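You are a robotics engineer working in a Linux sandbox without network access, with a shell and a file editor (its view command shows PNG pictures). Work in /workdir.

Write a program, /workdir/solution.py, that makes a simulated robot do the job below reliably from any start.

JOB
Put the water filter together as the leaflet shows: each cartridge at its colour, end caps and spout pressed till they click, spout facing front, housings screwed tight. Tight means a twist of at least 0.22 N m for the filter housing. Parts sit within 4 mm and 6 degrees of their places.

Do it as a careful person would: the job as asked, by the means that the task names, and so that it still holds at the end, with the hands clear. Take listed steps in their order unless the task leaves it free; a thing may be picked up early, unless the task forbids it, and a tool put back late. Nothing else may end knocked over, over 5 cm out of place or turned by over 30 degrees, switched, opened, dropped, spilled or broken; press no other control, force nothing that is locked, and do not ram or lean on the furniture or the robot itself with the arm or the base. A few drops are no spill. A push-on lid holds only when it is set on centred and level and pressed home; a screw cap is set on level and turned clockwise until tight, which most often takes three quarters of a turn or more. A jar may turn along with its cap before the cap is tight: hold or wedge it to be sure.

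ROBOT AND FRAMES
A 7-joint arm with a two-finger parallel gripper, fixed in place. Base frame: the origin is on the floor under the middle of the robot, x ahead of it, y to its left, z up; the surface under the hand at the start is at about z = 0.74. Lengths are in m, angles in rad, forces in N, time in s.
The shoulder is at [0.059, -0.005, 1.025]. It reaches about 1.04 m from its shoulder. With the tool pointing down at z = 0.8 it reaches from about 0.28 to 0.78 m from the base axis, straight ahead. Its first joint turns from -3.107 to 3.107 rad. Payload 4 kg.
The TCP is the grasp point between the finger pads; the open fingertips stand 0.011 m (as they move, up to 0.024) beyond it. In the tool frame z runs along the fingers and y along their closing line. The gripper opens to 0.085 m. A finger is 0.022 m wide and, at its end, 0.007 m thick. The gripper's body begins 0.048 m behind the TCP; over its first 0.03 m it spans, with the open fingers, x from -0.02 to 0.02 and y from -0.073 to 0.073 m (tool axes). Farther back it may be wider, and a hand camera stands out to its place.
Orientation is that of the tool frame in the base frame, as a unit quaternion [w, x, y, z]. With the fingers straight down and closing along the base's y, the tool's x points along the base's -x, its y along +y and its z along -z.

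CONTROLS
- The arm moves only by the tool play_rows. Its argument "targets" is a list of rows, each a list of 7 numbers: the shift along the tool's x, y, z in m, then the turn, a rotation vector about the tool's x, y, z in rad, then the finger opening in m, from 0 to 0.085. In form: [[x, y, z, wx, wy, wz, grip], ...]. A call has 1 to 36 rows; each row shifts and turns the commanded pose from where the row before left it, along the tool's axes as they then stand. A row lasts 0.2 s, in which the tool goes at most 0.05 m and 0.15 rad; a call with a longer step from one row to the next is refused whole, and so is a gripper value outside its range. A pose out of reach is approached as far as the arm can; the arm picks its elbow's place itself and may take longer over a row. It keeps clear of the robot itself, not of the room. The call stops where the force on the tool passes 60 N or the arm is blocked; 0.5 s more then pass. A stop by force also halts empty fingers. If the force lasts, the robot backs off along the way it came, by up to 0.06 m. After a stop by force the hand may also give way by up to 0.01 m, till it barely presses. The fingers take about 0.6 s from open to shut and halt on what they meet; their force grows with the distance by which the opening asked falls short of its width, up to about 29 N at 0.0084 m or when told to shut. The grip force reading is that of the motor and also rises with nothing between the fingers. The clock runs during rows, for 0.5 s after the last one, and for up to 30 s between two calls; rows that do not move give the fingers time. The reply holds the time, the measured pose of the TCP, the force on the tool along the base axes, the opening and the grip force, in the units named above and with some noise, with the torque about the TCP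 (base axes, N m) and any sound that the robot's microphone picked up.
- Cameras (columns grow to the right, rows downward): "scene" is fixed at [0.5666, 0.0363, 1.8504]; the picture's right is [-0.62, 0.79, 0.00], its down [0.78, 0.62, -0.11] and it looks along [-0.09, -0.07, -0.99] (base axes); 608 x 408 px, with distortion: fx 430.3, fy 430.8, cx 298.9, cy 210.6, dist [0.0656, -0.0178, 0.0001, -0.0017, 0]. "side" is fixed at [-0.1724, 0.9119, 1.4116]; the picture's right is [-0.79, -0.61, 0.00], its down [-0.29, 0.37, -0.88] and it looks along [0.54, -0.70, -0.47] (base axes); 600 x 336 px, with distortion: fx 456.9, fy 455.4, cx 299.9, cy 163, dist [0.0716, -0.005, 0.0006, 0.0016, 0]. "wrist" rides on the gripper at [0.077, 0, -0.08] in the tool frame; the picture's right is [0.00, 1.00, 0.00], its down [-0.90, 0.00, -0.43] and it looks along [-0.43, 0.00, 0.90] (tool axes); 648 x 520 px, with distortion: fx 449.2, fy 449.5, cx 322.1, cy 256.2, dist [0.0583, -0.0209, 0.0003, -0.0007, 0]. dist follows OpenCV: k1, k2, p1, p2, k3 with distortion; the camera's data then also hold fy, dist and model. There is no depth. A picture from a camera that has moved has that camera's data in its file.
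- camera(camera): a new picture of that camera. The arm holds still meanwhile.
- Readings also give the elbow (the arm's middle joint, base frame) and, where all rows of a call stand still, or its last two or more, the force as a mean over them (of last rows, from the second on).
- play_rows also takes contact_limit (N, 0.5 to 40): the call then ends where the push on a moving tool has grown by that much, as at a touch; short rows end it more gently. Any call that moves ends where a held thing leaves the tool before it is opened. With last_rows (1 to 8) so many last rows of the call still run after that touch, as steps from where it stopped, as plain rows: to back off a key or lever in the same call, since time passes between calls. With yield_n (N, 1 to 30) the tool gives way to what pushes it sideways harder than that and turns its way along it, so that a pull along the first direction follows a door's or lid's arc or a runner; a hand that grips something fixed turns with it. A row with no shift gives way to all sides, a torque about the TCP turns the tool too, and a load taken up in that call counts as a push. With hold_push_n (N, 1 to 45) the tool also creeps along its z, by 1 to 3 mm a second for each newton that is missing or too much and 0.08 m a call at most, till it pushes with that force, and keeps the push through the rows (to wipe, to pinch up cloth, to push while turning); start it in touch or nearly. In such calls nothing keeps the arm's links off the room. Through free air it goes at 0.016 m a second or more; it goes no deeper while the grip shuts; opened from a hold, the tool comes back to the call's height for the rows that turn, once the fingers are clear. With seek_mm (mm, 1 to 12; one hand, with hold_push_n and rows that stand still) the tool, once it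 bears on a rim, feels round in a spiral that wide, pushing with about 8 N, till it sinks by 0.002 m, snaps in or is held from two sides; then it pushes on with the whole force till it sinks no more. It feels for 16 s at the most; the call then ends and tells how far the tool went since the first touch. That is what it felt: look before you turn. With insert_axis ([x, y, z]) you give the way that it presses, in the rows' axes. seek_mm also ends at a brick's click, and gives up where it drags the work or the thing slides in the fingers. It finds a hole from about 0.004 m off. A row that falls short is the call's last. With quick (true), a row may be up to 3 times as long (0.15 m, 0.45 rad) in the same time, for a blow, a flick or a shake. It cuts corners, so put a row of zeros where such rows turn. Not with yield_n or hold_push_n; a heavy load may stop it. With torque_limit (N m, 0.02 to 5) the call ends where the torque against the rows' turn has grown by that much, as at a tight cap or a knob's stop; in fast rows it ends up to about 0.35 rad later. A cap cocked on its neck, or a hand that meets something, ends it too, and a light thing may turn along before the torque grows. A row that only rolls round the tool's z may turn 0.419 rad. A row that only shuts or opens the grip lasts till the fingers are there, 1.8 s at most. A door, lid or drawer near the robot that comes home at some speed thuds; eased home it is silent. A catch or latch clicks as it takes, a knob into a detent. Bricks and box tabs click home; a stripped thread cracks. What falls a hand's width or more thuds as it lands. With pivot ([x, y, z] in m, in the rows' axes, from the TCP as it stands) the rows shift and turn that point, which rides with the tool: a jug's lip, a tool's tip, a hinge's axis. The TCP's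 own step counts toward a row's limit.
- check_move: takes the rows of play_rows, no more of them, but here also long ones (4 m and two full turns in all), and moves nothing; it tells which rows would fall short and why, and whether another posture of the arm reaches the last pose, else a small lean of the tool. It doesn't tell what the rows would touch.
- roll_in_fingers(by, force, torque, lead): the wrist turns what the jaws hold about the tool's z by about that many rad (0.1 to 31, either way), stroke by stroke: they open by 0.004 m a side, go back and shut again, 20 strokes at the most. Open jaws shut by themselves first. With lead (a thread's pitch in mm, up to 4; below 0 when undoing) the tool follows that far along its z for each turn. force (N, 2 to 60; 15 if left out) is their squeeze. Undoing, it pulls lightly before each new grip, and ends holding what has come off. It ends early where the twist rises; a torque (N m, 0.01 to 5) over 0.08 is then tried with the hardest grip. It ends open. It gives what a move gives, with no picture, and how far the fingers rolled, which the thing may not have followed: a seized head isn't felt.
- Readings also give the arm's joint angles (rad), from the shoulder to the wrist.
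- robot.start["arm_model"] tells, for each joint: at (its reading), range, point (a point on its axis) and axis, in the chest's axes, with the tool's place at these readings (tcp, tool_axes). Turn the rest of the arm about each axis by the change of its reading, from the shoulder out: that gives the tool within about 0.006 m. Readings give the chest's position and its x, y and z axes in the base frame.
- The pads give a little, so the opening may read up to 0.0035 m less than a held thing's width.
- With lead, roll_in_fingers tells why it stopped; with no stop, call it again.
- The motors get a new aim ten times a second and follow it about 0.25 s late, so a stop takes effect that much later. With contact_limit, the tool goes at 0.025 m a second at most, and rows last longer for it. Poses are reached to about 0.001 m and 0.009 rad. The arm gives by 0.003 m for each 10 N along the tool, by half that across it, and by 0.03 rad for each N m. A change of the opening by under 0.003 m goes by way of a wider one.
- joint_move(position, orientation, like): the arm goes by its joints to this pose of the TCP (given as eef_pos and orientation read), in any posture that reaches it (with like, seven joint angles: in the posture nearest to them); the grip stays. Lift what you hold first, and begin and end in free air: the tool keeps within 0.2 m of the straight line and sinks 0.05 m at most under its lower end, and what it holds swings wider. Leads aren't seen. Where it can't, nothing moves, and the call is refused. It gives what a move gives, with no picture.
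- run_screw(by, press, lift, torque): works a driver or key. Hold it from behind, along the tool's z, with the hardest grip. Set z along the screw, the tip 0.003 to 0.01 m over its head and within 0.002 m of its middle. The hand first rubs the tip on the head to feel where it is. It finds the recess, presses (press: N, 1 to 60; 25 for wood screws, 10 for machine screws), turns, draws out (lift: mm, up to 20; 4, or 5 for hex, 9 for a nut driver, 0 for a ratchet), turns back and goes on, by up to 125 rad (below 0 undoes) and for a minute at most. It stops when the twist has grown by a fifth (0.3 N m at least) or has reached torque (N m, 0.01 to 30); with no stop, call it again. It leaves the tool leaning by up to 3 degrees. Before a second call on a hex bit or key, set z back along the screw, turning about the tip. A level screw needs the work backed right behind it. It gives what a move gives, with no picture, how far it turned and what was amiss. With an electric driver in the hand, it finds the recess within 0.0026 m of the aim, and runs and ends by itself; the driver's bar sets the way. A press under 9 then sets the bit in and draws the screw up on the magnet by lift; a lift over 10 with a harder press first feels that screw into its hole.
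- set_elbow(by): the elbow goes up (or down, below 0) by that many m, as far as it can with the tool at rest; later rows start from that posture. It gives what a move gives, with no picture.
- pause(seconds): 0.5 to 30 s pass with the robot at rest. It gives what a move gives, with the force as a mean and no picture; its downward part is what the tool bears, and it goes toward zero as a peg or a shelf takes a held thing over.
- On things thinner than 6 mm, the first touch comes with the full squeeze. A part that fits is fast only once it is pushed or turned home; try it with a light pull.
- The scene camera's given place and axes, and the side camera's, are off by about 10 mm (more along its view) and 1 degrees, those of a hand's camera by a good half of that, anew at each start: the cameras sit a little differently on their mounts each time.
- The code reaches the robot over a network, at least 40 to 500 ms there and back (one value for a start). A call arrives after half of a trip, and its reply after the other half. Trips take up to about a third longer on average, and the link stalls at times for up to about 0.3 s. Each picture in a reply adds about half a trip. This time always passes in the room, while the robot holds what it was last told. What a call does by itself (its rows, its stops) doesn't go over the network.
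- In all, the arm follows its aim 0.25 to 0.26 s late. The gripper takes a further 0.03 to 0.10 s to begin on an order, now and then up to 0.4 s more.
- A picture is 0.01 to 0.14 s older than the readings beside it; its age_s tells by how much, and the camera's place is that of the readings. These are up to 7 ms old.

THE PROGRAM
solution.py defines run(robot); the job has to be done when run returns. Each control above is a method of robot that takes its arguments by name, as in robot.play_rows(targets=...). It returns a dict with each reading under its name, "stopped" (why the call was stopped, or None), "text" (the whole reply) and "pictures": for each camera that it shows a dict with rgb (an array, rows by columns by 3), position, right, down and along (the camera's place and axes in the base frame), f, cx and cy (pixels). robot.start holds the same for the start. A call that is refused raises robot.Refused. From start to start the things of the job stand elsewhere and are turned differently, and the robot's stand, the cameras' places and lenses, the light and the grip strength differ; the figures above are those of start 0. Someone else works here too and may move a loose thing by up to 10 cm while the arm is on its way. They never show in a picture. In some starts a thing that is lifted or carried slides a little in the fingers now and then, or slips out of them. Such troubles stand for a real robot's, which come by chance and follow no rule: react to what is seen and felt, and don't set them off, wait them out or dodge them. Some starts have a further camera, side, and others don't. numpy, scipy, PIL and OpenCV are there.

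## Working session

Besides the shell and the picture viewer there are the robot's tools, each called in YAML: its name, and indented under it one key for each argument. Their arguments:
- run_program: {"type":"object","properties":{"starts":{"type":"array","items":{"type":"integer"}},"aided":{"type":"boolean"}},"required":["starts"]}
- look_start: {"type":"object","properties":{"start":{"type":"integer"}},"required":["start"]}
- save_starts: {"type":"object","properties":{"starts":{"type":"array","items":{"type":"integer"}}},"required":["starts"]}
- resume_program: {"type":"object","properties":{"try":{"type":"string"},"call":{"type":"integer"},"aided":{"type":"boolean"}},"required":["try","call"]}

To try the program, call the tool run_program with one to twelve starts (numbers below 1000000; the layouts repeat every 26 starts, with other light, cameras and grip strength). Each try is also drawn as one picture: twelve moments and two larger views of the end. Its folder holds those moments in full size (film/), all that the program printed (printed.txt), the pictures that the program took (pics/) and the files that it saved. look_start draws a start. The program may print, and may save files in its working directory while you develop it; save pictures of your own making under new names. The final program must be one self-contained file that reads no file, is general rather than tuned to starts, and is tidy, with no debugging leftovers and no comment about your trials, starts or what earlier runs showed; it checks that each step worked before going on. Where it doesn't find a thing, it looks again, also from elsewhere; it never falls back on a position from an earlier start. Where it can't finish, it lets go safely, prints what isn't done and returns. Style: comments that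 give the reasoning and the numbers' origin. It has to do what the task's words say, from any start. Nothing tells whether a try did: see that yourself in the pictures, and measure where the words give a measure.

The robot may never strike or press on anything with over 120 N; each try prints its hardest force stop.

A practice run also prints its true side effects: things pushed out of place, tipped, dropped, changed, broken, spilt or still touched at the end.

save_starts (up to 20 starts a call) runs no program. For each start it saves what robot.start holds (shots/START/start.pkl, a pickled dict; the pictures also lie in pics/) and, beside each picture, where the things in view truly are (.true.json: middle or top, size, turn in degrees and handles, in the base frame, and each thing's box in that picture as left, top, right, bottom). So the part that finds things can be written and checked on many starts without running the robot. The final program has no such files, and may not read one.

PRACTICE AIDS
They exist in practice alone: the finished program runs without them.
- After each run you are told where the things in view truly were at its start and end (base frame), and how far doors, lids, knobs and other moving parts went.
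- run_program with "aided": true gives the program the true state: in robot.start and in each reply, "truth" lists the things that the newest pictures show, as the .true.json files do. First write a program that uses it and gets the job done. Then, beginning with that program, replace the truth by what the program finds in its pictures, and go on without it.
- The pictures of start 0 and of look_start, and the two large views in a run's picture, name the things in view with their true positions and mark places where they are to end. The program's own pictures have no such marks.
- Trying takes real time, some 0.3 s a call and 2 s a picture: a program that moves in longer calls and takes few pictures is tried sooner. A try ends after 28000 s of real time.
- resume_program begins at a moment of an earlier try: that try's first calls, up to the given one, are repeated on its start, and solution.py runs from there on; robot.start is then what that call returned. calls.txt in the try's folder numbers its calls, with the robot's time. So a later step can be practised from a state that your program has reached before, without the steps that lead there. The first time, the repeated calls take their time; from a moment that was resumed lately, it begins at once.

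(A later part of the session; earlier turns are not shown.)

```bash
cd /workdir && cat src/c_see.py
```

```text
# ---------------------------------------------------------------- pictures

def sample(image, pixels):
    pixels = np.asarray(pixels, np.float32)
    return cv2.remap(image, pixels[..., 0], pixels[..., 1], cv2.INTER_LINEAR, borderMode=cv2.BORDER_REPLICATE)


def wood_colour(rgb):
    """The table's colour in a picture, and the share of the picture that it takes."""
    pixels = rgb[::4, ::4].reshape(-1, 3)
    log = np.log(pixels + 4)
    warm = (log[:, 0] - log[:, 2] > 0.28) & (log[:, 0] - log[:, 1] < 0.55) & (log[:, 1] - log[:, 2] < 0.7)
    return (np.median(pixels[warm], 0) if warm.any() else np.median(pixels, 0)), warm.mean()


class View:
    """One picture of the hand camera, with its geometry and its colours."""

    WOOD = np.array([1.31, 1.0, 0.75], np.float32)      # the table's colour where white is white

    def __init__(self, picture, opening, mount, wood=None):
        self.rgb = np.asarray(picture["rgb"], np.float32)
        self.size = np.array(self.rgb.shape[1::-1])
        self.focal = np.array([picture["f"], picture.get("fy", picture["f"])])
        self.centre = np.array([picture["cx"], picture["cy"]])
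        self.dist = np.asarray(picture.get("dist", np.zeros(5)), float)
        axes = Rotation.from_matrix(np.array([picture["right"], picture["down"], picture["along"]]).T).as_matrix()
        self.given = pose(picture["position"], axes)
        # The given place follows the hand itself, more truly than the joint readings do.
        self.tool = self.given @ inverse(CAMERA)
        self.opening = opening
        self.set_mount(mount)
        # The table is the reference for the light: its hue from a wide view, its brightness from this one.
        own, share = wood_colour(self.rgb)
        self.wood = own if wood is None else wood * (own[1] / wood[1] if share > 0.15 else 1)
        self.maps = {}

    def set_mount(self, mount):
        self.camera = self.given @ pose(mount[:3], rot(mount[3:]))
        self.place = self.camera[:3, 3]

    def project(self, points):
        q = (np.asarray(points) - self.place) @ self.camera[:3, :3]
        depth = np.maximum(q[..., 2], 1e-3)
        # Far outside the picture the lens formula would fold points back in.
        x, y = np.clip(q[..., 0] / depth, -1.3, 1.3), np.clip(q[..., 1] / depth, -1.3, 1.3)
        k1, k2, p1, p2, k3 = self.dist
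        r2 = x * x + y * y
        gain = 1 + r2 * (k1 + r2 * (k2 + r2 * k3))
        u = x * gain + 2 * p1 * x * y + p2 * (r2 + 2 * x * x)
        v = y * gain + p1 * (r2 + 2 * y * y) + 2 * p2 * x * y
        return np.stack([u, v], -1) * self.focal + self.centre

    def before_lens(self, points):
        """Which points lie in the picture or not far outside it, where project() is true."""
        q = (points - self.place) @ self.camera[:3, :3]
        return abs(q[:, :2]).max(1) < 1.3 * q[:, 2]

    def pixels_per_metre(self, point):
        return self.focal[0] / np.linalg.norm(point - self.place)

    def colour(self, name):
        """How much each pixel is of the named colour, from 0 to 1."""
        if not self.maps:
            light = cv2.GaussianBlur(self.rgb, (0, 0), 0.7) * (self.WOOD / self.wood).astype(np.float32)
            log = np.log(light + 0.04)
            # Log ratios to green don't change in shade. They are: wood (0.26, -0.27), white and black
            # about (0, 0), red (0.9, -0.3), yellow (0.24, -1.45), green (-0.6, -0.43), blue (-0.5, 0.5).
            r, b, bright = log[..., 0] - log[..., 1], log[..., 2] - log[..., 1], light[..., 1]
            grey = ramp(b - r, -0.42, -0.24) * ramp(r, -0.32, -0.16)
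            woody = ramp(np.hypot(r - 0.26, b + 0.32), 0.3, 0.16)
            shade = np.log(self.rgb.mean(2) + 15)
            streaks = cv2.GaussianBlur(abs(cv2.GaussianBlur(shade, (0, 0), 0.7) - cv2.GaussianBlur(shade, (0, 0), 2.5)), (0, 0), 1.5)
            self.maps = {
                "red": ramp(r, 0.42, 0.68) * ramp(b, -0.9, -0.7),
                "yellow": ramp(b, -0.6, -1.0) * ramp(r, 0.7, 0.55),
                "green": ramp(r, -0.1, -0.4) * ramp(b, -0.08, -0.22),
                "blue": ramp(b - r, 0.3, 0.7) * ramp(b, 0.08, 0.22),
                "grey": grey,
                "chrome": grey * ramp(streaks, 0.015, 0.06),
                "glassy": ramp(b - r, -0.4, -0.2) * ramp(b, -0.25, -0.1),               # a housing, bands and all
                "white": grey * ramp(bright, 0.6, 0.9),
                "black": grey * ramp(bright, 0.95, 0.7),
                "wood": woody,
                "pale": woody * ramp(bright, 1.05, 1.35) * ramp(b + r, 0.0, -0.1),     # the block and the rest
                "dark": np.clip(1 - light[..., 0] / 2, 0, 1),                          # print on the white base
            }
            self.maps["near blue"] = cv2.dilate(ramp(b - r, 0.15, 0.45) * ramp(b, 0.0, 0.15), np.ones((5, 5), np.uint8))
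        return self.maps[name]

    def clear(self, blockers=()):
        """1 where neither the fingers nor the given convex bodies cover the picture, else 0."""
        mask = np.ones(self.rgb.shape[:2], np.uint8)
        fingers = [carry(self.tool, np.vstack([np.c_[np.full(len(c), x), c] for x in (-half, half)]))
                   for half, c in finger_pieces(self.opening)]
        for body in [*fingers, *blockers]:
            # Only what lies before the lens can be drawn.
            body = body[(body - self.place) @ self.camera[:3, 2] > 0.005]
            if len(body) > 2:
                cv2.fillConvexPoly(mask, cv2.convexHull(np.round(self.project(body)).astype(np.int32)), 0)
        return cv2.erode(mask, np.ones((7, 7), np.uint8), borderValue=0).astype(np.float32)


# ---------------------------------------------------------------- fitting outlines

class Piece(NamedTuple):
    """A convex body whose outline shows as the edge of a colour."""
    colour: str
    body: np.ndarray
    span: tuple = (-np.inf, np.inf)     # only the stretch between these heights counts
    facing: int = 0                     # a ring on an end face shows only from above (1) or from below (-1)
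    tube: float = 0.0                   # if given, the body is the middle line of a tube of this radius


def hull_marks(flat, body, least, most):
    """Evenly spaced points of a body that lie on the outline of its flat image, and the outward normals there."""
    a = cv2.convexHull(flat.astype(np.float32), returnPoints=False)[:, 0]
    b = np.roll(a, -1)
    side = flat[b] - flat[a]
    length = np.maximum(np.linalg.norm(side, axis=1), 1e-9)
    ends = np.r_[0, np.cumsum(length)]
    marks = np.arange(0, ends[-1], max(least, ends[-1] / most))
    k = np.searchsorted(ends, marks, "right") - 1
    share = ((marks - ends[k]) / length[k])[:, None]
    normals = unit(np.c_[side[k, 1], -side[k, 0]])
    normals *= np.sign(((flat[a[k]] - flat[a].mean(0)) * normals).sum(1))[:, None]
    return body[a[k]] * (1 - share) + body[b[k]] * share, normals


def silhouette(view, frame, piece):
    """Points of a piece that lie on its outline in a view, and the outline's outward normals."""
    body = piece.body
    sight = unit(carry(inverse(frame), view.place) - body)
    if piece.tube:
        side = piece.tube * unit(np.cross(np.gradient(body, axis=0), sight))
        points = np.vstack([body + side, body - side])
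        return points, unit(view.project(carry(frame, points)) - view.project(carry(frame, np.vstack([body, body]))))
    near = view.before_lens(carry(frame, body))
    body = body[near] if near.sum() > 2 else body
    points, normals = hull_marks(view.project(carry(frame, body)), body, 1.5, 150)
    kept = (piece.span[0] <= points[:, 2]) & (points[:, 2] <= piece.span[1])
    if piece.facing and piece.facing * sight[0, 2] < 0.2:
        kept[:] = False
    return points[kept], normals[kept]


def find_edges(view, colour, pixels, normals, reach):
    """Along each normal, the spot where the colour ends, and whether there is one within reach.

    The colour "any" stands for every change of light or hue: white on white and chrome have no other.
    """
    steps = np.arange(-reach - 4, reach + 4.01, 0.5)
    lines = pixels[:, None] + steps[None, :, None] * normals[:, None]
    light = sample(view.rgb, lines)
    if colour == "any":
        drop = 2 * np.linalg.norm(ndimage.gaussian_filter1d(np.log(light + 15), 2, order=1, axis=1), axis=2)
    else:
        drop = -2 * ndimage.gaussian_filter1d(sample(view.colour(colour), lines), 2, order=1, axis=1)
    best = (drop * (abs(steps) <= reach) * (1 - 0.4 * (steps / reach) ** 2)).argmax(1)
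    # The colour maps are not linear in the light, so the exact spot is the raw picture's steepest change.
    change = (ndimage.gaussian_filter1d(light, 1.2, order=1, axis=1) ** 2).sum(2)
    offset = steps[best]
    for _ in range(3):
        weight = change * np.exp(-0.5 * ((steps - offset[:, None]) / 1.2) ** 2) + 1e-12
        offset = (weight * steps).sum(1) / weight.sum(1)
    return pixels + offset[:, None] * normals, drop[np.arange(len(best)), best] > (0.05 if colour in ("dark", "any") else 0.1)


@dataclass
class Fit:
    pose: np.ndarray
    quality: float              # the share of the visible outline that lies on an edge
    seen: float                 # the share of the outline that is visible
    mount: np.ndarray = None


def fit_outlines(views, pieces, start, spread, reach=0.005, axes=np.eye(3), blockers=(), mount=None, pivot=(0, 0, 0)):
    """Move a part until its outlines lie on the pictures' edges.

    The pieces are given in the part's frame. spread holds the expected error of the
    start in three shifts and three turns about the given axes; 0 keeps one fixed. With mount, the
    camera's seat is fitted as well.
    """
    spread = np.r_[spread, [0.006] * 3 + [0.012] * 3 if mount is not None else [0] * 6]
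    free = spread > 0

    def unpack(x):
        step = np.zeros(12)
        step[free] = x * spread[free]
        if mount is not None:
            for view in views:
                view.set_mount(mount + step[6:])
        return pose(carry(start, pivot) + axes @ step[:3], rot(axes @ step[3:6]) @ start[:3, :3]) @ inverse(pose(pivot)), step[6:]

    def misfit(x):
        frame = unpack(x)[0]
        return np.concatenate([((view.project(carry(view.tool if on_hand else frame, points)) - edges) * normals).sum(1)
                               for view, on_hand, points, edges, normals in found] + [0.5 * x])

    x, frame = np.zeros(free.sum()), start
    masks = [view.clear(blockers) for view in views]
    widest = max(3.0, reach * max(view.pixels_per_metre(start[:3, 3]) for view in views))
    for pixels_reach in [*np.geomspace(widest, 2.5, 2 + int(np.log2(widest / 2.5) * 1.5)), 2.5]:
        found, visible, total = [], 0, 0
        for view, mask in zip(views, masks):
            # The pads pin the camera down at close range, once the rest has brought them within a few pixels.
            fingers = pad_pieces(view.opening) if mount is not None and pixels_reach < 8 else []
            for on_hand, piece in [(False, piece) for piece in pieces] + [(True, piece) for piece in fingers]:
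                place = view.tool if on_hand else frame
                points, normals = silhouette(view, place, piece)
                pixels = view.project(carry(place, points))
                shown = np.ones(len(points), bool) if on_hand or not len(points) else sample(mask, pixels[None])[0] > 0.5
                total, visible = total + len(points), visible + shown.sum()
                if shown.any():
                    edges, good = find_edges(view, piece.colour, pixels[shown], normals[shown], pixels_reach)
                    found.append((view, on_hand, points[shown][good], edges[good], normals[shown][good]))
        count = sum(len(entry[2]) for entry in found)
        if count < 12:
            return Fit(start, 0.0, visible / max(total, 1), mount)
        if free.any():
            x = least_squares(misfit, x, loss="cauchy", f_scale=max(0.4, pixels_reach / 4), max_nfev=20).x
        frame = unpack(x)[0]
    on_edge = (abs(misfit(x)[:count]) < 1.2).sum()
    return Fit(frame, on_edge / visible, visible / total, None if mount is None else mount + unpack(x)[1])


def pad_pieces(opening):
    """The last 25 mm of the two finger pads, with their chamfered tips, in the tool frame."""
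    tip, ys = fingertip(opening), opening / 2 + np.array([0, 0.0066])
    pad = np.vstack([lattice([-x, x], ys, [tip - z]) for x, z in ((PAD_HALF, 0.03), (PAD_HALF, 0.0033), (PAD_HALF - 0.0029, 0))])
    return [Piece("any", pad * [1, side, 1], (tip - 0.025, np.inf)) for side in (1, -1)]


@lru_cache(maxsize=None)
def part_pieces(kind, tumbled=False):
    """A part's coloured outline, and further ones that hold where gloss or a like background spoils the first.

    For a part that may lie any way round, they also tell one end from the other.
    """
    outline = Piece("any" if kind.colour == "white" else kind.colour, rings(kind.profile))
    top = Piece("any", rings(kind.profile[-1:]), facing=1)
    if kind is GASKET:
        return [outline]
    if kind is CAP:
        return [outline, top, Piece("any", rings([(CAP_BORE, 0)]), facing=-1)]
    if kind is HOUSING and tumbled:
        return [outline, top, Piece("blue", rings(HOUSING_FOOT))]
    if kind is HOUSING:
        return [outline, top, Piece("any", rings(HOUSING_FOOT + kind.profile[-1:]), (-np.inf, HOUSING_FOOT[-1][1] + 0.001))]
    if kind is SPOUT:
        peg = Piece("chrome", rings([(PEG_RADIUS, -PEG_LENGTH), (PEG_RADIUS, 0)]), (-np.inf, -0.001))
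        return [outline, peg, Piece("chrome", spout_line(0.002), tube=TUBE_RADIUS)]
    return [outline, Piece("any", rings(NIPPLE))]


@lru_cache(maxsize=None)
def base_pieces(drains):
    """The base's outline, its two dark labels and, while the sockets are empty, their drain holes."""
    pieces = [Piece("grey", rounded_box(PLATE_X, PLATE_Y, (-PLATE_THICK, 0), PLATE_ROUND))]
    for colour in ("black", "green"):
        pieces.append(Piece("dark", lattice(SOCKET_X[colour] + np.array([-1, 1]) * LABEL_HALF[0],
                                            LABEL_Y + np.array([-1, 1]) * LABEL_HALF[1], [0])))
    if drains:
        pieces += [Piece("dark", rings([(DRAIN_RADIUS, 0.0003)], 24) + [at, 0, 0]) for at in SOCKET_X.values()]
    return pieces


COLLAR_TOP = Piece("grey", rings([(COLLAR_RADIUS, COLLAR_HEIGHT)]))
BLOCK_PIECES = [Piece("any", rounded_box(BLOCK_X, BLOCK_Y, (0, BLOCK_HEIGHT), 0.002))]


# ---------------------------------------------------------------- searching the table

def search(views, probes, level, yaws=(0.0,), around=None, blockers=(), count=1, gap=0.03):
    """The best places for a pattern that stands at the given height, as (score, pose).

    probes are (colour, weight, points): the colour should show at those points of the pattern, or,
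    with a weight below 0, should not. Each probe scores its weight times a mean from -0.5 to 0.5.
    """
    cell = 0.004 if around is None else 0.003
    (x0, x1), (y0, y1) = ((0.1, 1.2), (-0.85, 0.85)) if around is None else [(c - 0.07, c + 0.07) for c in around[:2]]
    xs, ys = np.arange(x0, x1, cell), np.arange(y0, y1, cell)
    margin = int(max(np.linalg.norm(points[:, :2], axis=1).max() for _, _, points in probes) / cell) + 2
    masks = [view.clear(blockers) for view in views]
    layers = {}
    for z in {z for _, _, points in probes for z in points[:, 2]}:
        grid = lattice(xs, ys, [level + z]).reshape(len(xs), len(ys), 3)
        pixels = [view.project(grid) for view in views]
        shown = [sample(mask, p) for mask, p in zip(masks, pixels)]
        for colour in {colour for colour, _, points in probes if z in points[:, 2]}:
            layer = sum(s * (sample(view.colour(colour), p) - 0.5) for view, p, s in zip(views, pixels, shown))
            layers[colour, z] = np.pad(layer / np.maximum(sum(shown), 1), margin)
    best, best_yaw = np.full((len(xs), len(ys)), -np.inf, np.float32), np.zeros((len(xs), len(ys)))
    for yaw in yaws:
        score = np.zeros_like(best)
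        for colour, weight, points in probes:
            part = np.zeros_like(best)
            for (i, j), z in zip(np.round((points @ rot_z(yaw).T)[:, :2] / cell).astype(int) + margin, points[:, 2]):
                part += layers[colour, z][i:i + len(xs), j:j + len(ys)]
            score += part * (weight / len(points))
        best_yaw[score > best] = yaw
        best = np.maximum(best, score)
    results = []
    for _ in range(count):
        i, j = np.unravel_index(best.argmax(), best.shape)
        results.append((float(best[i, j]), pose([xs[i], ys[j], level], rot_z(best_yaw[i, j]))))
        best[np.hypot(xs[:, None] - xs[i], ys[None] - ys[j]) < gap] = -np.inf
    return results


@lru_cache(maxsize=None)
def part_probes(kind):
    """A standing round part: its colour inside its outline, and not just outside."""
    r, top = kind.radius, kind.profile[-1][1]
    if kind is GASKET:
        return [("red", 1, rings([(0.0265, 0.004)], 16)), ("red", -1, rings([(0.017, 0.004), (0.037, 0.004)], 8))]
    if kind is HOUSING:
        return [("glassy", 0.7, rings([(0.02, z) for z in (0.005, 0.055, 0.107)], 8)),
                ("near blue", 0.6, rings([(0.026, 0.107), (0.0265, 0.095)], 12)),
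                ("glassy", -0.7, rings([(r + 0.008, 0.107), (r + 0.008, 0.005)], 10))]
    return [(kind.colour, 1, rings([(0.75 * r, top * share) for share in (0.05, 0.5, 0.95)], 8)),
            (kind.colour, -1, rings([(r + 0.008, 0.0), (r + 0.008, top)], 10))]


@lru_cache(maxsize=None)
def tumbled_probes(kind, pitch, roll=0):
    """Probes for a part that is rolled about its axis and then tipped towards +x (degrees), and its pose among them.

    Its middle is over the origin and its lowest point at height 0. The heights are rounded, so that probes share their layers.
    """
    axes = rot([0, pitch * DEG, 0]) @ rot_z(roll * DEG)
    frame = pose(-axes @ middle(kind), axes)
    frame = raised(frame, -carry(frame, skin(kind))[:, 2].min())
    if kind is SPOUT:
        line = carry(frame, np.vstack([lattice([0], [0], [0.005, 0.012, 0.02]), spout_line(0.012)]))
        side = unit(np.cross(np.gradient(line, axis=0), UP)) * np.where(np.arange(len(line)) < 4, 0.016, 0.009)[:, None]
        probes = [("chrome", 1, line), ("chrome", -1, np.vstack([line + side, line - side]))]
    else:
        inside = [(colour, weight, carry(frame, points)) for colour, weight, points in part_probes(kind) if weight > 0]
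        body = carry(frame, rings([(kind.radius, 0), (kind.radius, kind.profile[-1][1])], 24))
        edge, normals = hull_marks(body[:, :2] * 1000, body, 0, 20)
        outside = edge + 0.007 * np.c_[normals, np.zeros(len(edge))]
        if kind is GASKET:
            outside = np.vstack([outside, carry(frame, rings([(0.012, 0.003)], 8))])
        probes = inside + [(inside[0][0], -inside[0][1], outside)]
    return [(colour, weight, np.c_[points[:, :2], np.round(points[:, 2] / 0.004) * 0.004]) for colour, weight, points in probes], frame


def search_tumbled(views, kind, levels, attitudes, around=None, blockers=(), count=1):
    """The best poses of a part that lies or leans in one of these attitudes, as (score, pose)."""
    found = []
    for attitude in attitudes:
        probes, frame = tumbled_probes(kind, *attitude)
        yaws = np.arange(0, 360, 6 if kind is SPOUT else 15) * DEG if attitude[0] else (0.0,)
        for level in levels:
            found += [(score, place @ frame) for score, place in search(views, probes, level, yaws, around, blockers, count)]
    return sorted(found, key=lambda entry: -entry[0])


def band_score(views, frame):
    """How well a housing's wall is blue and clear where it should be: its top band is 10 mm wider than its foot band."""
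    marks = np.array([(-0.005, -1), (0.007, 1), (0.018, -2), (0.082, -1), (0.092, 2), (0.102, 1)])
    score = 0
    for view in views:
        wall = unit(carry(inverse(frame), view.place) * [1, 1, 0]) * HOUSING.radius + marks[:, :1] * UP
        score += sample(view.colour("blue"), view.project(carry(frame, wall))[None])[0] @ marks[:, 1] / 4
    return score / len(views)


def base_probes():
    (x0, x1), (y0, y1) = PLATE_X, PLATE_Y
    return [("white", 1, border(x0 + 0.006, x1 - 0.006, y0 + 0.004, y1 - 0.004, 0, 8)),
            ("white", -1, border(x0 - 0.012, x1 + 0.012, y0 - 0.012, y1 + 0.012, 0, 8)),
            ("green", 0.3, lattice(SOCKET_X["green"] + np.array([-0.018, 0, 0.018]), [LABEL_Y], [0])),
            ("black", 0.3, lattice([-0.018, 0, 0.018], [LABEL_Y], [0]))]


def leaflet_probes():
    slope = SHEET_BACK / SHEET_HEIGHT

    def sheet(ys, heights):
        return np.array([(z * slope, y, z) for y in ys for z in heights])

    across, sides = np.linspace(-0.2, 0.2, 7), np.array([-1, 1])
    return [("white", 0.5, sheet(across, [0.008, 0.12, 0.25])),
            ("wood", 0.5, lattice([-0.012], across, [0.0])),
            ("white", 0.5, sheet(sides * (SHEET_HALF - 0.008), [0.008, 0.06, 0.12])),
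            ("white", -0.5, sheet(sides * (SHEET_HALF + 0.012), [0.008, 0.06, 0.12]))]


def block_probes():
    (x0, x1), (y0, y1) = BLOCK_X, BLOCK_Y
    return [("pale", 1, border(x0 + 0.005, x1 - 0.005, y0 + 0.005, y1 - 0.005, BLOCK_HEIGHT, 5)),
            ("pale", -1, border(x0 - 0.008, x1 + 0.008, y0 - 0.008, y1 + 0.008, BLOCK_HEIGHT, 5))]


def spout_probes():
    """Chrome shows grey only where it faces up: along the bow's back and on the collar's shoulder."""
    back = np.round(bow(np.array([45, 65, 90, 115, 135]) * DEG) + [0.003, 0, 0.002], 3)
    return [("grey", 1, back), ("grey", -1, np.vstack([back + [0, 0.011, 0], back - [0, 0.011, 0]])),
            ("grey", 0.6, rings([(0.0075, COLLAR_HEIGHT)], 8)), ("grey", -0.3, rings([(0.017, COLLAR_HEIGHT)], 8))]


def rest_probes():
    x, y = REST_HALF
    return [("pale", 1, border(0.004 - x, x - 0.004, 0.004 - y, y - 0.004, REST_BOARD, 9)),
            ("pale", -1, border(-x - 0.008, x + 0.008, -y - 0.008, y + 0.008, REST_BOARD, 9)),
            ("red", 0.5, np.vstack([rings([(0.0265, REST_HEIGHT + 0.004)], 8) + [i * REST_PITCH, 0, 0] for i in (-1, 0, 1)]))]
```

```bash
cd /workdir && cat src/d_room.py src/e_arm.py
```

```text
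# ---------------------------------------------------------------- reach and clearance

@dataclass
class Solid:
    """A box or an upright cylinder, in its own frame, that the hand has to keep clear of."""
    frame: np.ndarray
    half: np.ndarray
    round: bool = False
    floor: bool = False         # parts stand on it, so fingertips do come near it

    def distance(self, points):
        q = abs(carry(inverse(self.frame), points))
        out = q - self.half
        if self.round:
            out = np.stack([np.hypot(q[..., 0], q[..., 1]) - self.half[0], out[..., 2]], -1)
        return np.linalg.norm(np.maximum(out, 0), axis=-1) + np.minimum(out.max(-1), 0)

    def corners(self):
        x, y, z = self.half
        return carry(self.frame, rings([(x, -z), (x, z)], 16) if self.round else lattice([-x, x], [-y, y], [-z, z]))


def box(frame, xs, ys, zs, floor=False):
    spans = np.array([xs, ys, zs], float)
    return Solid(frame @ pose(spans.mean(1)), np.ptp(spans, axis=1) / 2, floor=floor)


def post(frame, radius, z0, z1, floor=False):
    return Solid(frame @ pose([0, 0, (z0 + z1) / 2]), np.array([radius, radius, (z1 - z0) / 2]), True, floor)


def part_solids(kind, frame):
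    if kind is SPOUT:
        return [post(frame, COLLAR_RADIUS, 0, BOW_LEVEL),
                box(frame, (-0.006, 2 * BOW_RADIUS + 0.006), (-0.008, 0.008), (BOW_LEVEL - 0.02, kind.height))]
    return [post(frame, kind.radius, 0, kind.height)]


def clearances(tools, points, solids, floor_gain=1):
    """For each tool pose, the least distance from the tool's points to the solids, up to 0.05 m."""
    tools = np.asarray(tools)
    spots = points @ tools[:, :3, :3].transpose(0, 2, 1) + tools[:, None, :3, 3]
    low, high = spots.min((0, 1)), spots.max((0, 1))
    near = [s for s in solids if np.linalg.norm(np.clip(s.frame[:3, 3], low, high) - s.frame[:3, 3]) < np.linalg.norm(s.half) + 0.05]
    return np.min([s.distance(spots).min(1) * (floor_gain if s.floor else 1) for s in near] + [np.full(len(tools), 0.05)], 0)


# The arm's upper arm, forearm, and wrist to TCP, from the joint points of its model.
SHOULDER, UPPER_ARM, FOREARM, WRIST = np.array([0.06, 0.0, 1.025]), 0.4208, 0.3144, 0.3096
NEAREST, FARTHEST = 0.29, 0.722         # shoulder to wrist: short of folded (0.244) and of straight (0.735)
ELBOW_UP = [0.0, 0.4, 0.0, 1.3, 0.0, 1.4, 0.0]      # the posture used throughout: last joint in mid range


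def bearing(place):
    return heading(place - SHOULDER)


def hand_axes(yaw, tilt):
    """Fingers down, the camera's side towards yaw, and the fingers leant that way by tilt."""
    return rot_z(yaw) @ rot([0, -tilt, 0]) @ np.diag([1.0, -1, -1])


def posture(tool):
    """With the elbow up: how far the wrist is from the shoulder, how much it bends, and how far the hand rolls."""
    x, y, z = tool[:3, :3].T
    to_wrist = tool[:3, 3] - WRIST * z - SHOULDER
    span, along = np.linalg.norm(to_wrist), unit(to_wrist)
    elbow_along = (UPPER_ARM ** 2 - FOREARM ** 2 + span ** 2) / (2 * span)
    elbow_up = np.sqrt(max(UPPER_ARM ** 2 - elbow_along ** 2, 0))
    forearm = unit(along * (span - elbow_along) - unit(UP - along * along[2]) * elbow_up)
    return span, np.arccos(np.clip(forearm @ z, -1, 1)), abs(np.arctan2(forearm @ y, forearm @ x))


def strain(tool):
    """How near a pose takes the arm to its limits: 0 is easy, over 1 is too far.

    The bend ends at 2.04, and at 0 the wrist flips. The roll ends at 3.05, and the elbow's own swing adds to it.
    """
    span, bend, roll = posture(tool)
    return max(0.0, (span - 0.68) / (FARTHEST + 0.001 - 0.68), (0.36 - span) / (0.36 - NEAREST + 0.001),
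               (bend - 1.7) / 0.25, (0.6 - bend) / 0.35, (roll - 1.2) / 1.1)


def within_reach(tool):
    """The pose, drawn in towards the shoulder or pushed away from it as far as the arm needs."""
    to_wrist = tool[:3, 3] - WRIST * tool[:3, 2] - SHOULDER
    span = np.linalg.norm(to_wrist)
    level = unit(to_wrist * [1, 1, 0]) * np.sqrt(max(np.clip(span, NEAREST, FARTHEST) ** 2 - to_wrist[2] ** 2, 0))
    tool = pose(level - to_wrist * [1, 1, 0]) @ tool
    # The nearer the hand, the less the wrist bends.
    for _ in range(40):
        span, bend, roll = posture(tool)
        if bend <= 1.98 and (bend >= 0.2 and roll <= 2.6 or span > 0.6):
            break
        tool = pose((-0.004 if bend > 1.98 else 0.004) * unit(level)) @ tool
    return tool


def straight(a, b, shares):
    turn = rotvec(a[:3, :3].T @ b[:3, :3])
    return [pose(a[:3, 3] + s * (b - a)[:3, 3], a[:3, :3] @ rot(s * turn)) for s in shares]


def swing(a, b, shares):
    """Poses from a to b on an arc round the shoulder, with the hand turning through its middle position."""
    def split(tool):
        around = bearing(tool[:3, 3])
        local = pose(axes=rot_z(-around)) @ pose(-SHOULDER) @ tool
        yaw = heading(np.cross(UP, local[:3, 1]))
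        return np.array([around, yaw]), pose(local[:3, 3], rot_z(-yaw) @ local[:3, :3])

    (angles_a, local_a), (angles_b, local_b) = split(a), split(b)
    poses = []
    for s, local in zip(shares, straight(local_a, local_b, shares)):
        around, yaw = angles_a + s * (angles_b - angles_a)
        poses.append(pose(SHOULDER, rot_z(around)) @ pose(local[:3, 3], rot_z(yaw) @ local[:3, :3]))
    return poses


def eased(a, b, step, turn_step=0.1):
    """Shares of the way from a to b, one a row, that start and end slowly."""
    shift, turn = separation(a, b)
    count = 1 + int(np.ceil(1.5 * max(shift / step, turn / turn_step)))
    s = np.arange(1, count + 1) / count
    return s * s * (3 - 2 * s)


def route(start, goal, points, solids, widened, room):
    """The two corners of the lowest way up, across and down that keeps the tool's points clear.

    The way across keeps 15 mm from the widened solids, with this much more room below. The ways up and down may come as near as
    4 mm, or as near as their ends are anyway.
    """
    least = np.minimum(clearances([start, goal], points, solids) - 0.002, 0.004)
    shares = np.linspace(0, 1, 25)
    for level in np.arange(min(start[2, 3], goal[2, 3]), 1.3, 0.015):
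        a, b = (within_reach(raised(end, max(0, level - end[2, 3]))) for end in (start, goal))
        if (clearances([raised(within_reach(p), -room) for p in swing(a, b, shares)], points, widened).min() > 0.015
                and clearances(straight(start, a, shares[::3]), points, solids).min() > least[0]
                and clearances(straight(goal, b, shares[::3]), points, solids).min() > least[1]):
            return a, b
    raise Trouble("there is no clear way for the hand")


def camera_pose(point, distance, yaw, tilt, aside=0.0):
    """The tool pose from which the hand camera looks at a point, straight or from aside; yaw counts from the point's bearing."""
    axes = hand_axes(bearing(point) + yaw, tilt)
    return pose(point - axes @ (CAMERA[:3, 3] + distance * CAMERA[:3, 2] + aside * CAMERA[:3, 0]), axes)


def overview_pose(around, out):
    """Looking straight down on the table at this bearing and this far out from the shoulder."""
    return camera_pose(np.r_[SHOULDER[:2], TABLE] + rot_z(around) @ [out, 0, 0], 0.59, 0, 25 * DEG)


# ---------------------------------------------------------------- grips

class Grip(NamedTuple):
    tool: np.ndarray            # the tool's pose in the part's frame
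    width: float
    opening: float              # on the way there


def grip_spot(kind):
    """The spout is taken by its bow, about over its centre of mass: there it has the least cause to swing."""
    return np.array([middle(kind)[0], 0, kind.grip_level])


def tip_corners(opening):
    return lattice([-PAD_HALF, PAD_HALF], [-opening / 2, opening / 2], [fingertip(opening)])


def tip_level(tool, opening):
    """The height of the fingertips' lowest corner."""
    return carry(tool, tip_corners(opening))[:, 2].min()


def top_grip(kind, yaw, tilt, floor):
    """A grip on an upright part, with the fingertips above this height on it."""
    axes, tip = hand_axes(yaw, tilt), fingertip(kind.grip_width)
    tool = pose(grip_spot(kind) - axes[:, 2] * (tip - kind.grip_inset), axes)
    return Grip(raised(tool, max(0, floor - tip_level(tool, kind.grip_width))), kind.grip_width, min(kind.grip_width + 0.02, OPEN))


def side_grip(part, level, width, axes, floor, solids):
    """The grip at this height on a fallen part that covers most of it with the pads, and the share covered.

    The fingers keep clear of the solids, and of the floor that the part is to be set on: (down, depth) in its frame.
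    """
    tip, spot, opening = fingertip(width), np.array([0, 0, level]), width + 0.014
    shifts = lattice(np.arange(-8, 9, 2) * 0.001, [0], np.arange(17, -4, -2) * 0.001 - tip)
    touch = lattice([0], [0], np.linspace(-1, 1, 7) * min(0.008, 0.4 * part.kind.height)) @ axes - shifts[:, None]
    cover = (ramp(PAD_HALF - abs(touch[..., 0]), 0, 0.004) * ramp(tip - touch[..., 2], 0, 0.004)).mean(1)
    cover *= ((spot + (shifts[:, None] + tip_corners(width)) @ axes.T) @ floor[0]).max(1) < floor[1]
    order = [k for k in np.argsort(abs(shifts[:, 0]) - cover) if cover[k] > 0.3]
    fingers = np.vstack([hand_skin(opening), hand_skin(width)])
    for some in np.split(np.array(order, int), [1]):
        tools = [pose(spot + axes @ shifts[k], axes) for k in some]
        gaps = clearances([part.pose @ tool for tool in tools], fingers[fingers[:, 2] > tip - 0.03], solids) if tools else []
        for k, tool, gap in zip(some, tools, gaps):
            if gap > 0.0015:
                return Grip(tool, width, opening), cover[k]
    return None, 0


def lowest(kind, down):
    """How far a part reaches in this direction of its own frame."""
    return (skin(kind) @ down).max()


def between_pads(kind, held):
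    """A part's pose in the tool frame, once the closing fingers have centred it and turned it flat to the pads."""
    axis = held[:3, 2]
    if abs(axis[1]) > 0.7:
        return held
    axes = turn_onto(axis, unit(axis * [1, 0, 1])) @ held[:3, :3]
    if kind is SPOUT and abs(axes[1, 1]) > 0.8:
        axes = turn_onto(axes[:, 1], unit(axes[:, 1] * [0, 1, 0])) @ axes
    return pose(held[:3, 3] * [1, 0, 1], axes)


def backed_off(kind, frame, tool, width):
    """The tool drawn back along its fingers till they are 10 mm over the part, or well beside a tall one."""
    top = carry(frame, skin(kind))[:, 2].max()
    way = max(top + 0.01 - tip_level(tool, width), 0) / -tool[2, 2]
    return tool @ pose([0, 0, -way if way < 0.13 else -0.07])


def awkwardness(kind, frame, grip, lift, solids, slack=0.0):
    """A cost for holding a part at this frame, lifting it, and coming or going with open fingers.

    A plan is made without slack, so that it is still allowed with it when things turn out a little different.
    """
    tool = raised(frame @ grip.tool, 0.005 * slack)
    if tool[2, 2] > -0.4:
        return np.inf
    above, back = raised(tool, lift), backed_off(kind, frame, tool, grip.width)
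    effort = max(strain(tool), strain(above), strain(back))
    if effort > 1 + 0.1 * slack:
        return np.inf
    points = np.vstack([hand_skin(grip.opening), hand_skin(grip.width)])      # closing fingers grow longer
    gap = clearances([above, *straight(tool, back, [0, 0.33, 0.67, 1])], points, solids, floor_gain=8).min()
    if gap < 0.002 * (1 - slack):
        return np.inf
    return effort ** 2 + 3 * ramp(gap, 0.02, 0) ** 2 + 0.05 * abs(wrap(heading(tool[:, 0]) - bearing(tool[:3, 3])))


# ---------------------------------------------------------------- the arm

class Arm:
    """Moves in absolute poses, and pictures of the hand camera.

    Rows count from the commanded pose, and the joints stick some 0.5 mm to either side of it. Correcting
    from the readings would only hunt to and fro, so the commanded pose is kept track of instead.
    """

    def __init__(self, robot):
        self.robot, self.reply = robot, robot.start
        self.aim = self.reading         # the commanded pose, in the readings' terms
        self.bias = np.eye(4)           # from a pose as read to the pose that the camera tells
        self.opening = OPEN             # as last ordered
        self.mount = np.zeros(6)        # shift and turn of the camera from its nominal seat
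        self.wood = None
        self.clicks = 0                 # how many replies have told of a snap so far

    @property
    def reading(self):
        w, x, y, z = self.reply["orientation"]
        return pose(self.reply["eef_pos"], Rotation.from_quat([x, y, z, w]).as_matrix())

    @property
    def tool(self):
        return self.reading @ self.bias

    @property
    def ordered(self):
        return self.aim @ self.bias

    @property
    def width(self):
        return self.reply["width"]

    @property
    def joints(self):
        return self.reply["joint angles"]

    @property
    def twisted(self):
        """The wrist has flipped or the elbow hangs far out, so that reach is no longer as posture() works it out."""
        return self.joints[5] < 0 or abs(self.joints[2]) > 1.5

    def call(self, control, **arguments):
        """Use one of the robot's controls; gives why it stopped, if it did."""
        try:
            self.reply = getattr(self.robot, control)(**arguments)
        except self.robot.Refused as refusal:
            raise Trouble(f"{control} was refused: {refusal}") from None
        self.clicks += bool(re.search("heard:.*(snap|click)", self.reply["text"]))
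        return self.reply["stopped"]

    def follow(self, poses, **options):
        """Play a row for each pose, or more where one would be too long; gives why that stopped, if it did."""
        way = [self.aim]
        for goal in (p @ inverse(self.bias) for p in poses):
            shift, turn = separation(way[-1], goal)
            count = int(max(shift / 0.048, turn / 0.145)) + 1
            way += straight(way[-1], goal, np.arange(1, count + 1) / count)
        for first in range(0, len(way) - 1, 36):
            chain = way[first:first + 37]
            steps = [inverse(a) @ b for a, b in zip(chain, chain[1:])]
            rows = [[*map(float, step[:3, 3]), *map(float, rotvec(step[:3, :3])), float(self.opening)] for step in steps]
            stopped = self.call("play_rows", targets=rows, **options)
            self.aim = chain[-1]
            if "out of reach" in self.reply["text"]:
                self.aim = self.reading
                raise Trouble("a pose was out of the arm's reach")
            if stopped:
                # After a stop the commanded pose lies on the rows' line, as far along as the tool got.
                line = [p for a, b in zip(chain, chain[1:]) for p in straight(a, b, np.linspace(0, 1, 16))]
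                self.aim = min(line, key=lambda p: np.dot(separation(p, self.reading), [1, 0.05]))
                return stopped
        return None

    def move(self, goal, step=0.035, path=straight):
        """Go through free air, by at most this step a row."""
        start = self.ordered
        if np.dot(separation(start, goal), [1, 0.1]) < 0.001:
            return
        stopped = self.follow([within_reach(p) for p in path(start, goal, eased(start, goal, step))])
        if stopped:
            raise Trouble(f"a move was stopped: {stopped}")
        # In free air the readings scatter round the commanded pose; a large gap means that a control has moved it.
        gap = np.dot(separation(self.aim, self.reading), [1, 0.15])
        self.aim, = straight(self.aim, self.reading, [1 if gap > 0.005 else 0.2])

    def feel(self, goal, limit):
        """Go straight at 15 mm a second, till the push has grown by the limit; tells whether it did."""
        start = self.ordered
        count = int(separation(start, goal)[0] / 0.003) + 1
        return bool(self.follow(straight(start, goal, np.arange(1, count + 1) / count), contact_limit=limit))

    def hold_still(self):
        self.follow([self.ordered])

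    def set_fingers(self, opening):
        self.opening = min(opening, OPEN)
        self.hold_still()

    def wind_wrist(self, angle):
        """Roll about the fingers' own axis till the last joint reads about this angle, and set the elbow up again."""
        start, roll = self.ordered, self.joints[6] - angle
        self.follow([start @ pose(axes=rot_z(roll * share)) for share in (0.25, 0.5, 0.75, 1)])
        self.raise_elbow()

    def raise_elbow(self):
        """The elbow drifts aside as the wrist rolls, which takes the wrist's joints towards their ends."""
        if abs(self.joints[2]) > 0.6:
            self.call("set_elbow", by=0.2)
            self.aim = self.reading

    def take_posture(self, goal):
        x, y, z, w = Rotation.from_matrix(goal[:3, :3]).as_quat().tolist()
        like = [bearing(goal[:3, 3]), *ELBOW_UP[1:]]
        stopped = self.call("joint_move", position=goal[:3, 3].tolist(), orientation=[w, x, y, z], like=like)
        self.aim = self.reading if stopped else goal

    def untwist(self):
        """A change of posture swings the hand about, so it is made well over all things on the table."""
        with suppress(Trouble):
            self.move(raised(self.ordered, max(0.02, 1.12 - self.tool[2, 3])))
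        self.take_posture(overview_pose(np.clip(bearing(self.tool[:3, 3]), -0.6, 0.6), 0.6))

    def look(self):
        self.hold_still()       # a picture is older than its pose, so the arm has to be quite at rest
        picture = self.robot.camera(camera="wrist")["pictures"]["wrist"]
        view = View(picture, self.width, self.mount, self.wood)
        self.bias = inverse(self.reading) @ view.tool
        return view
```

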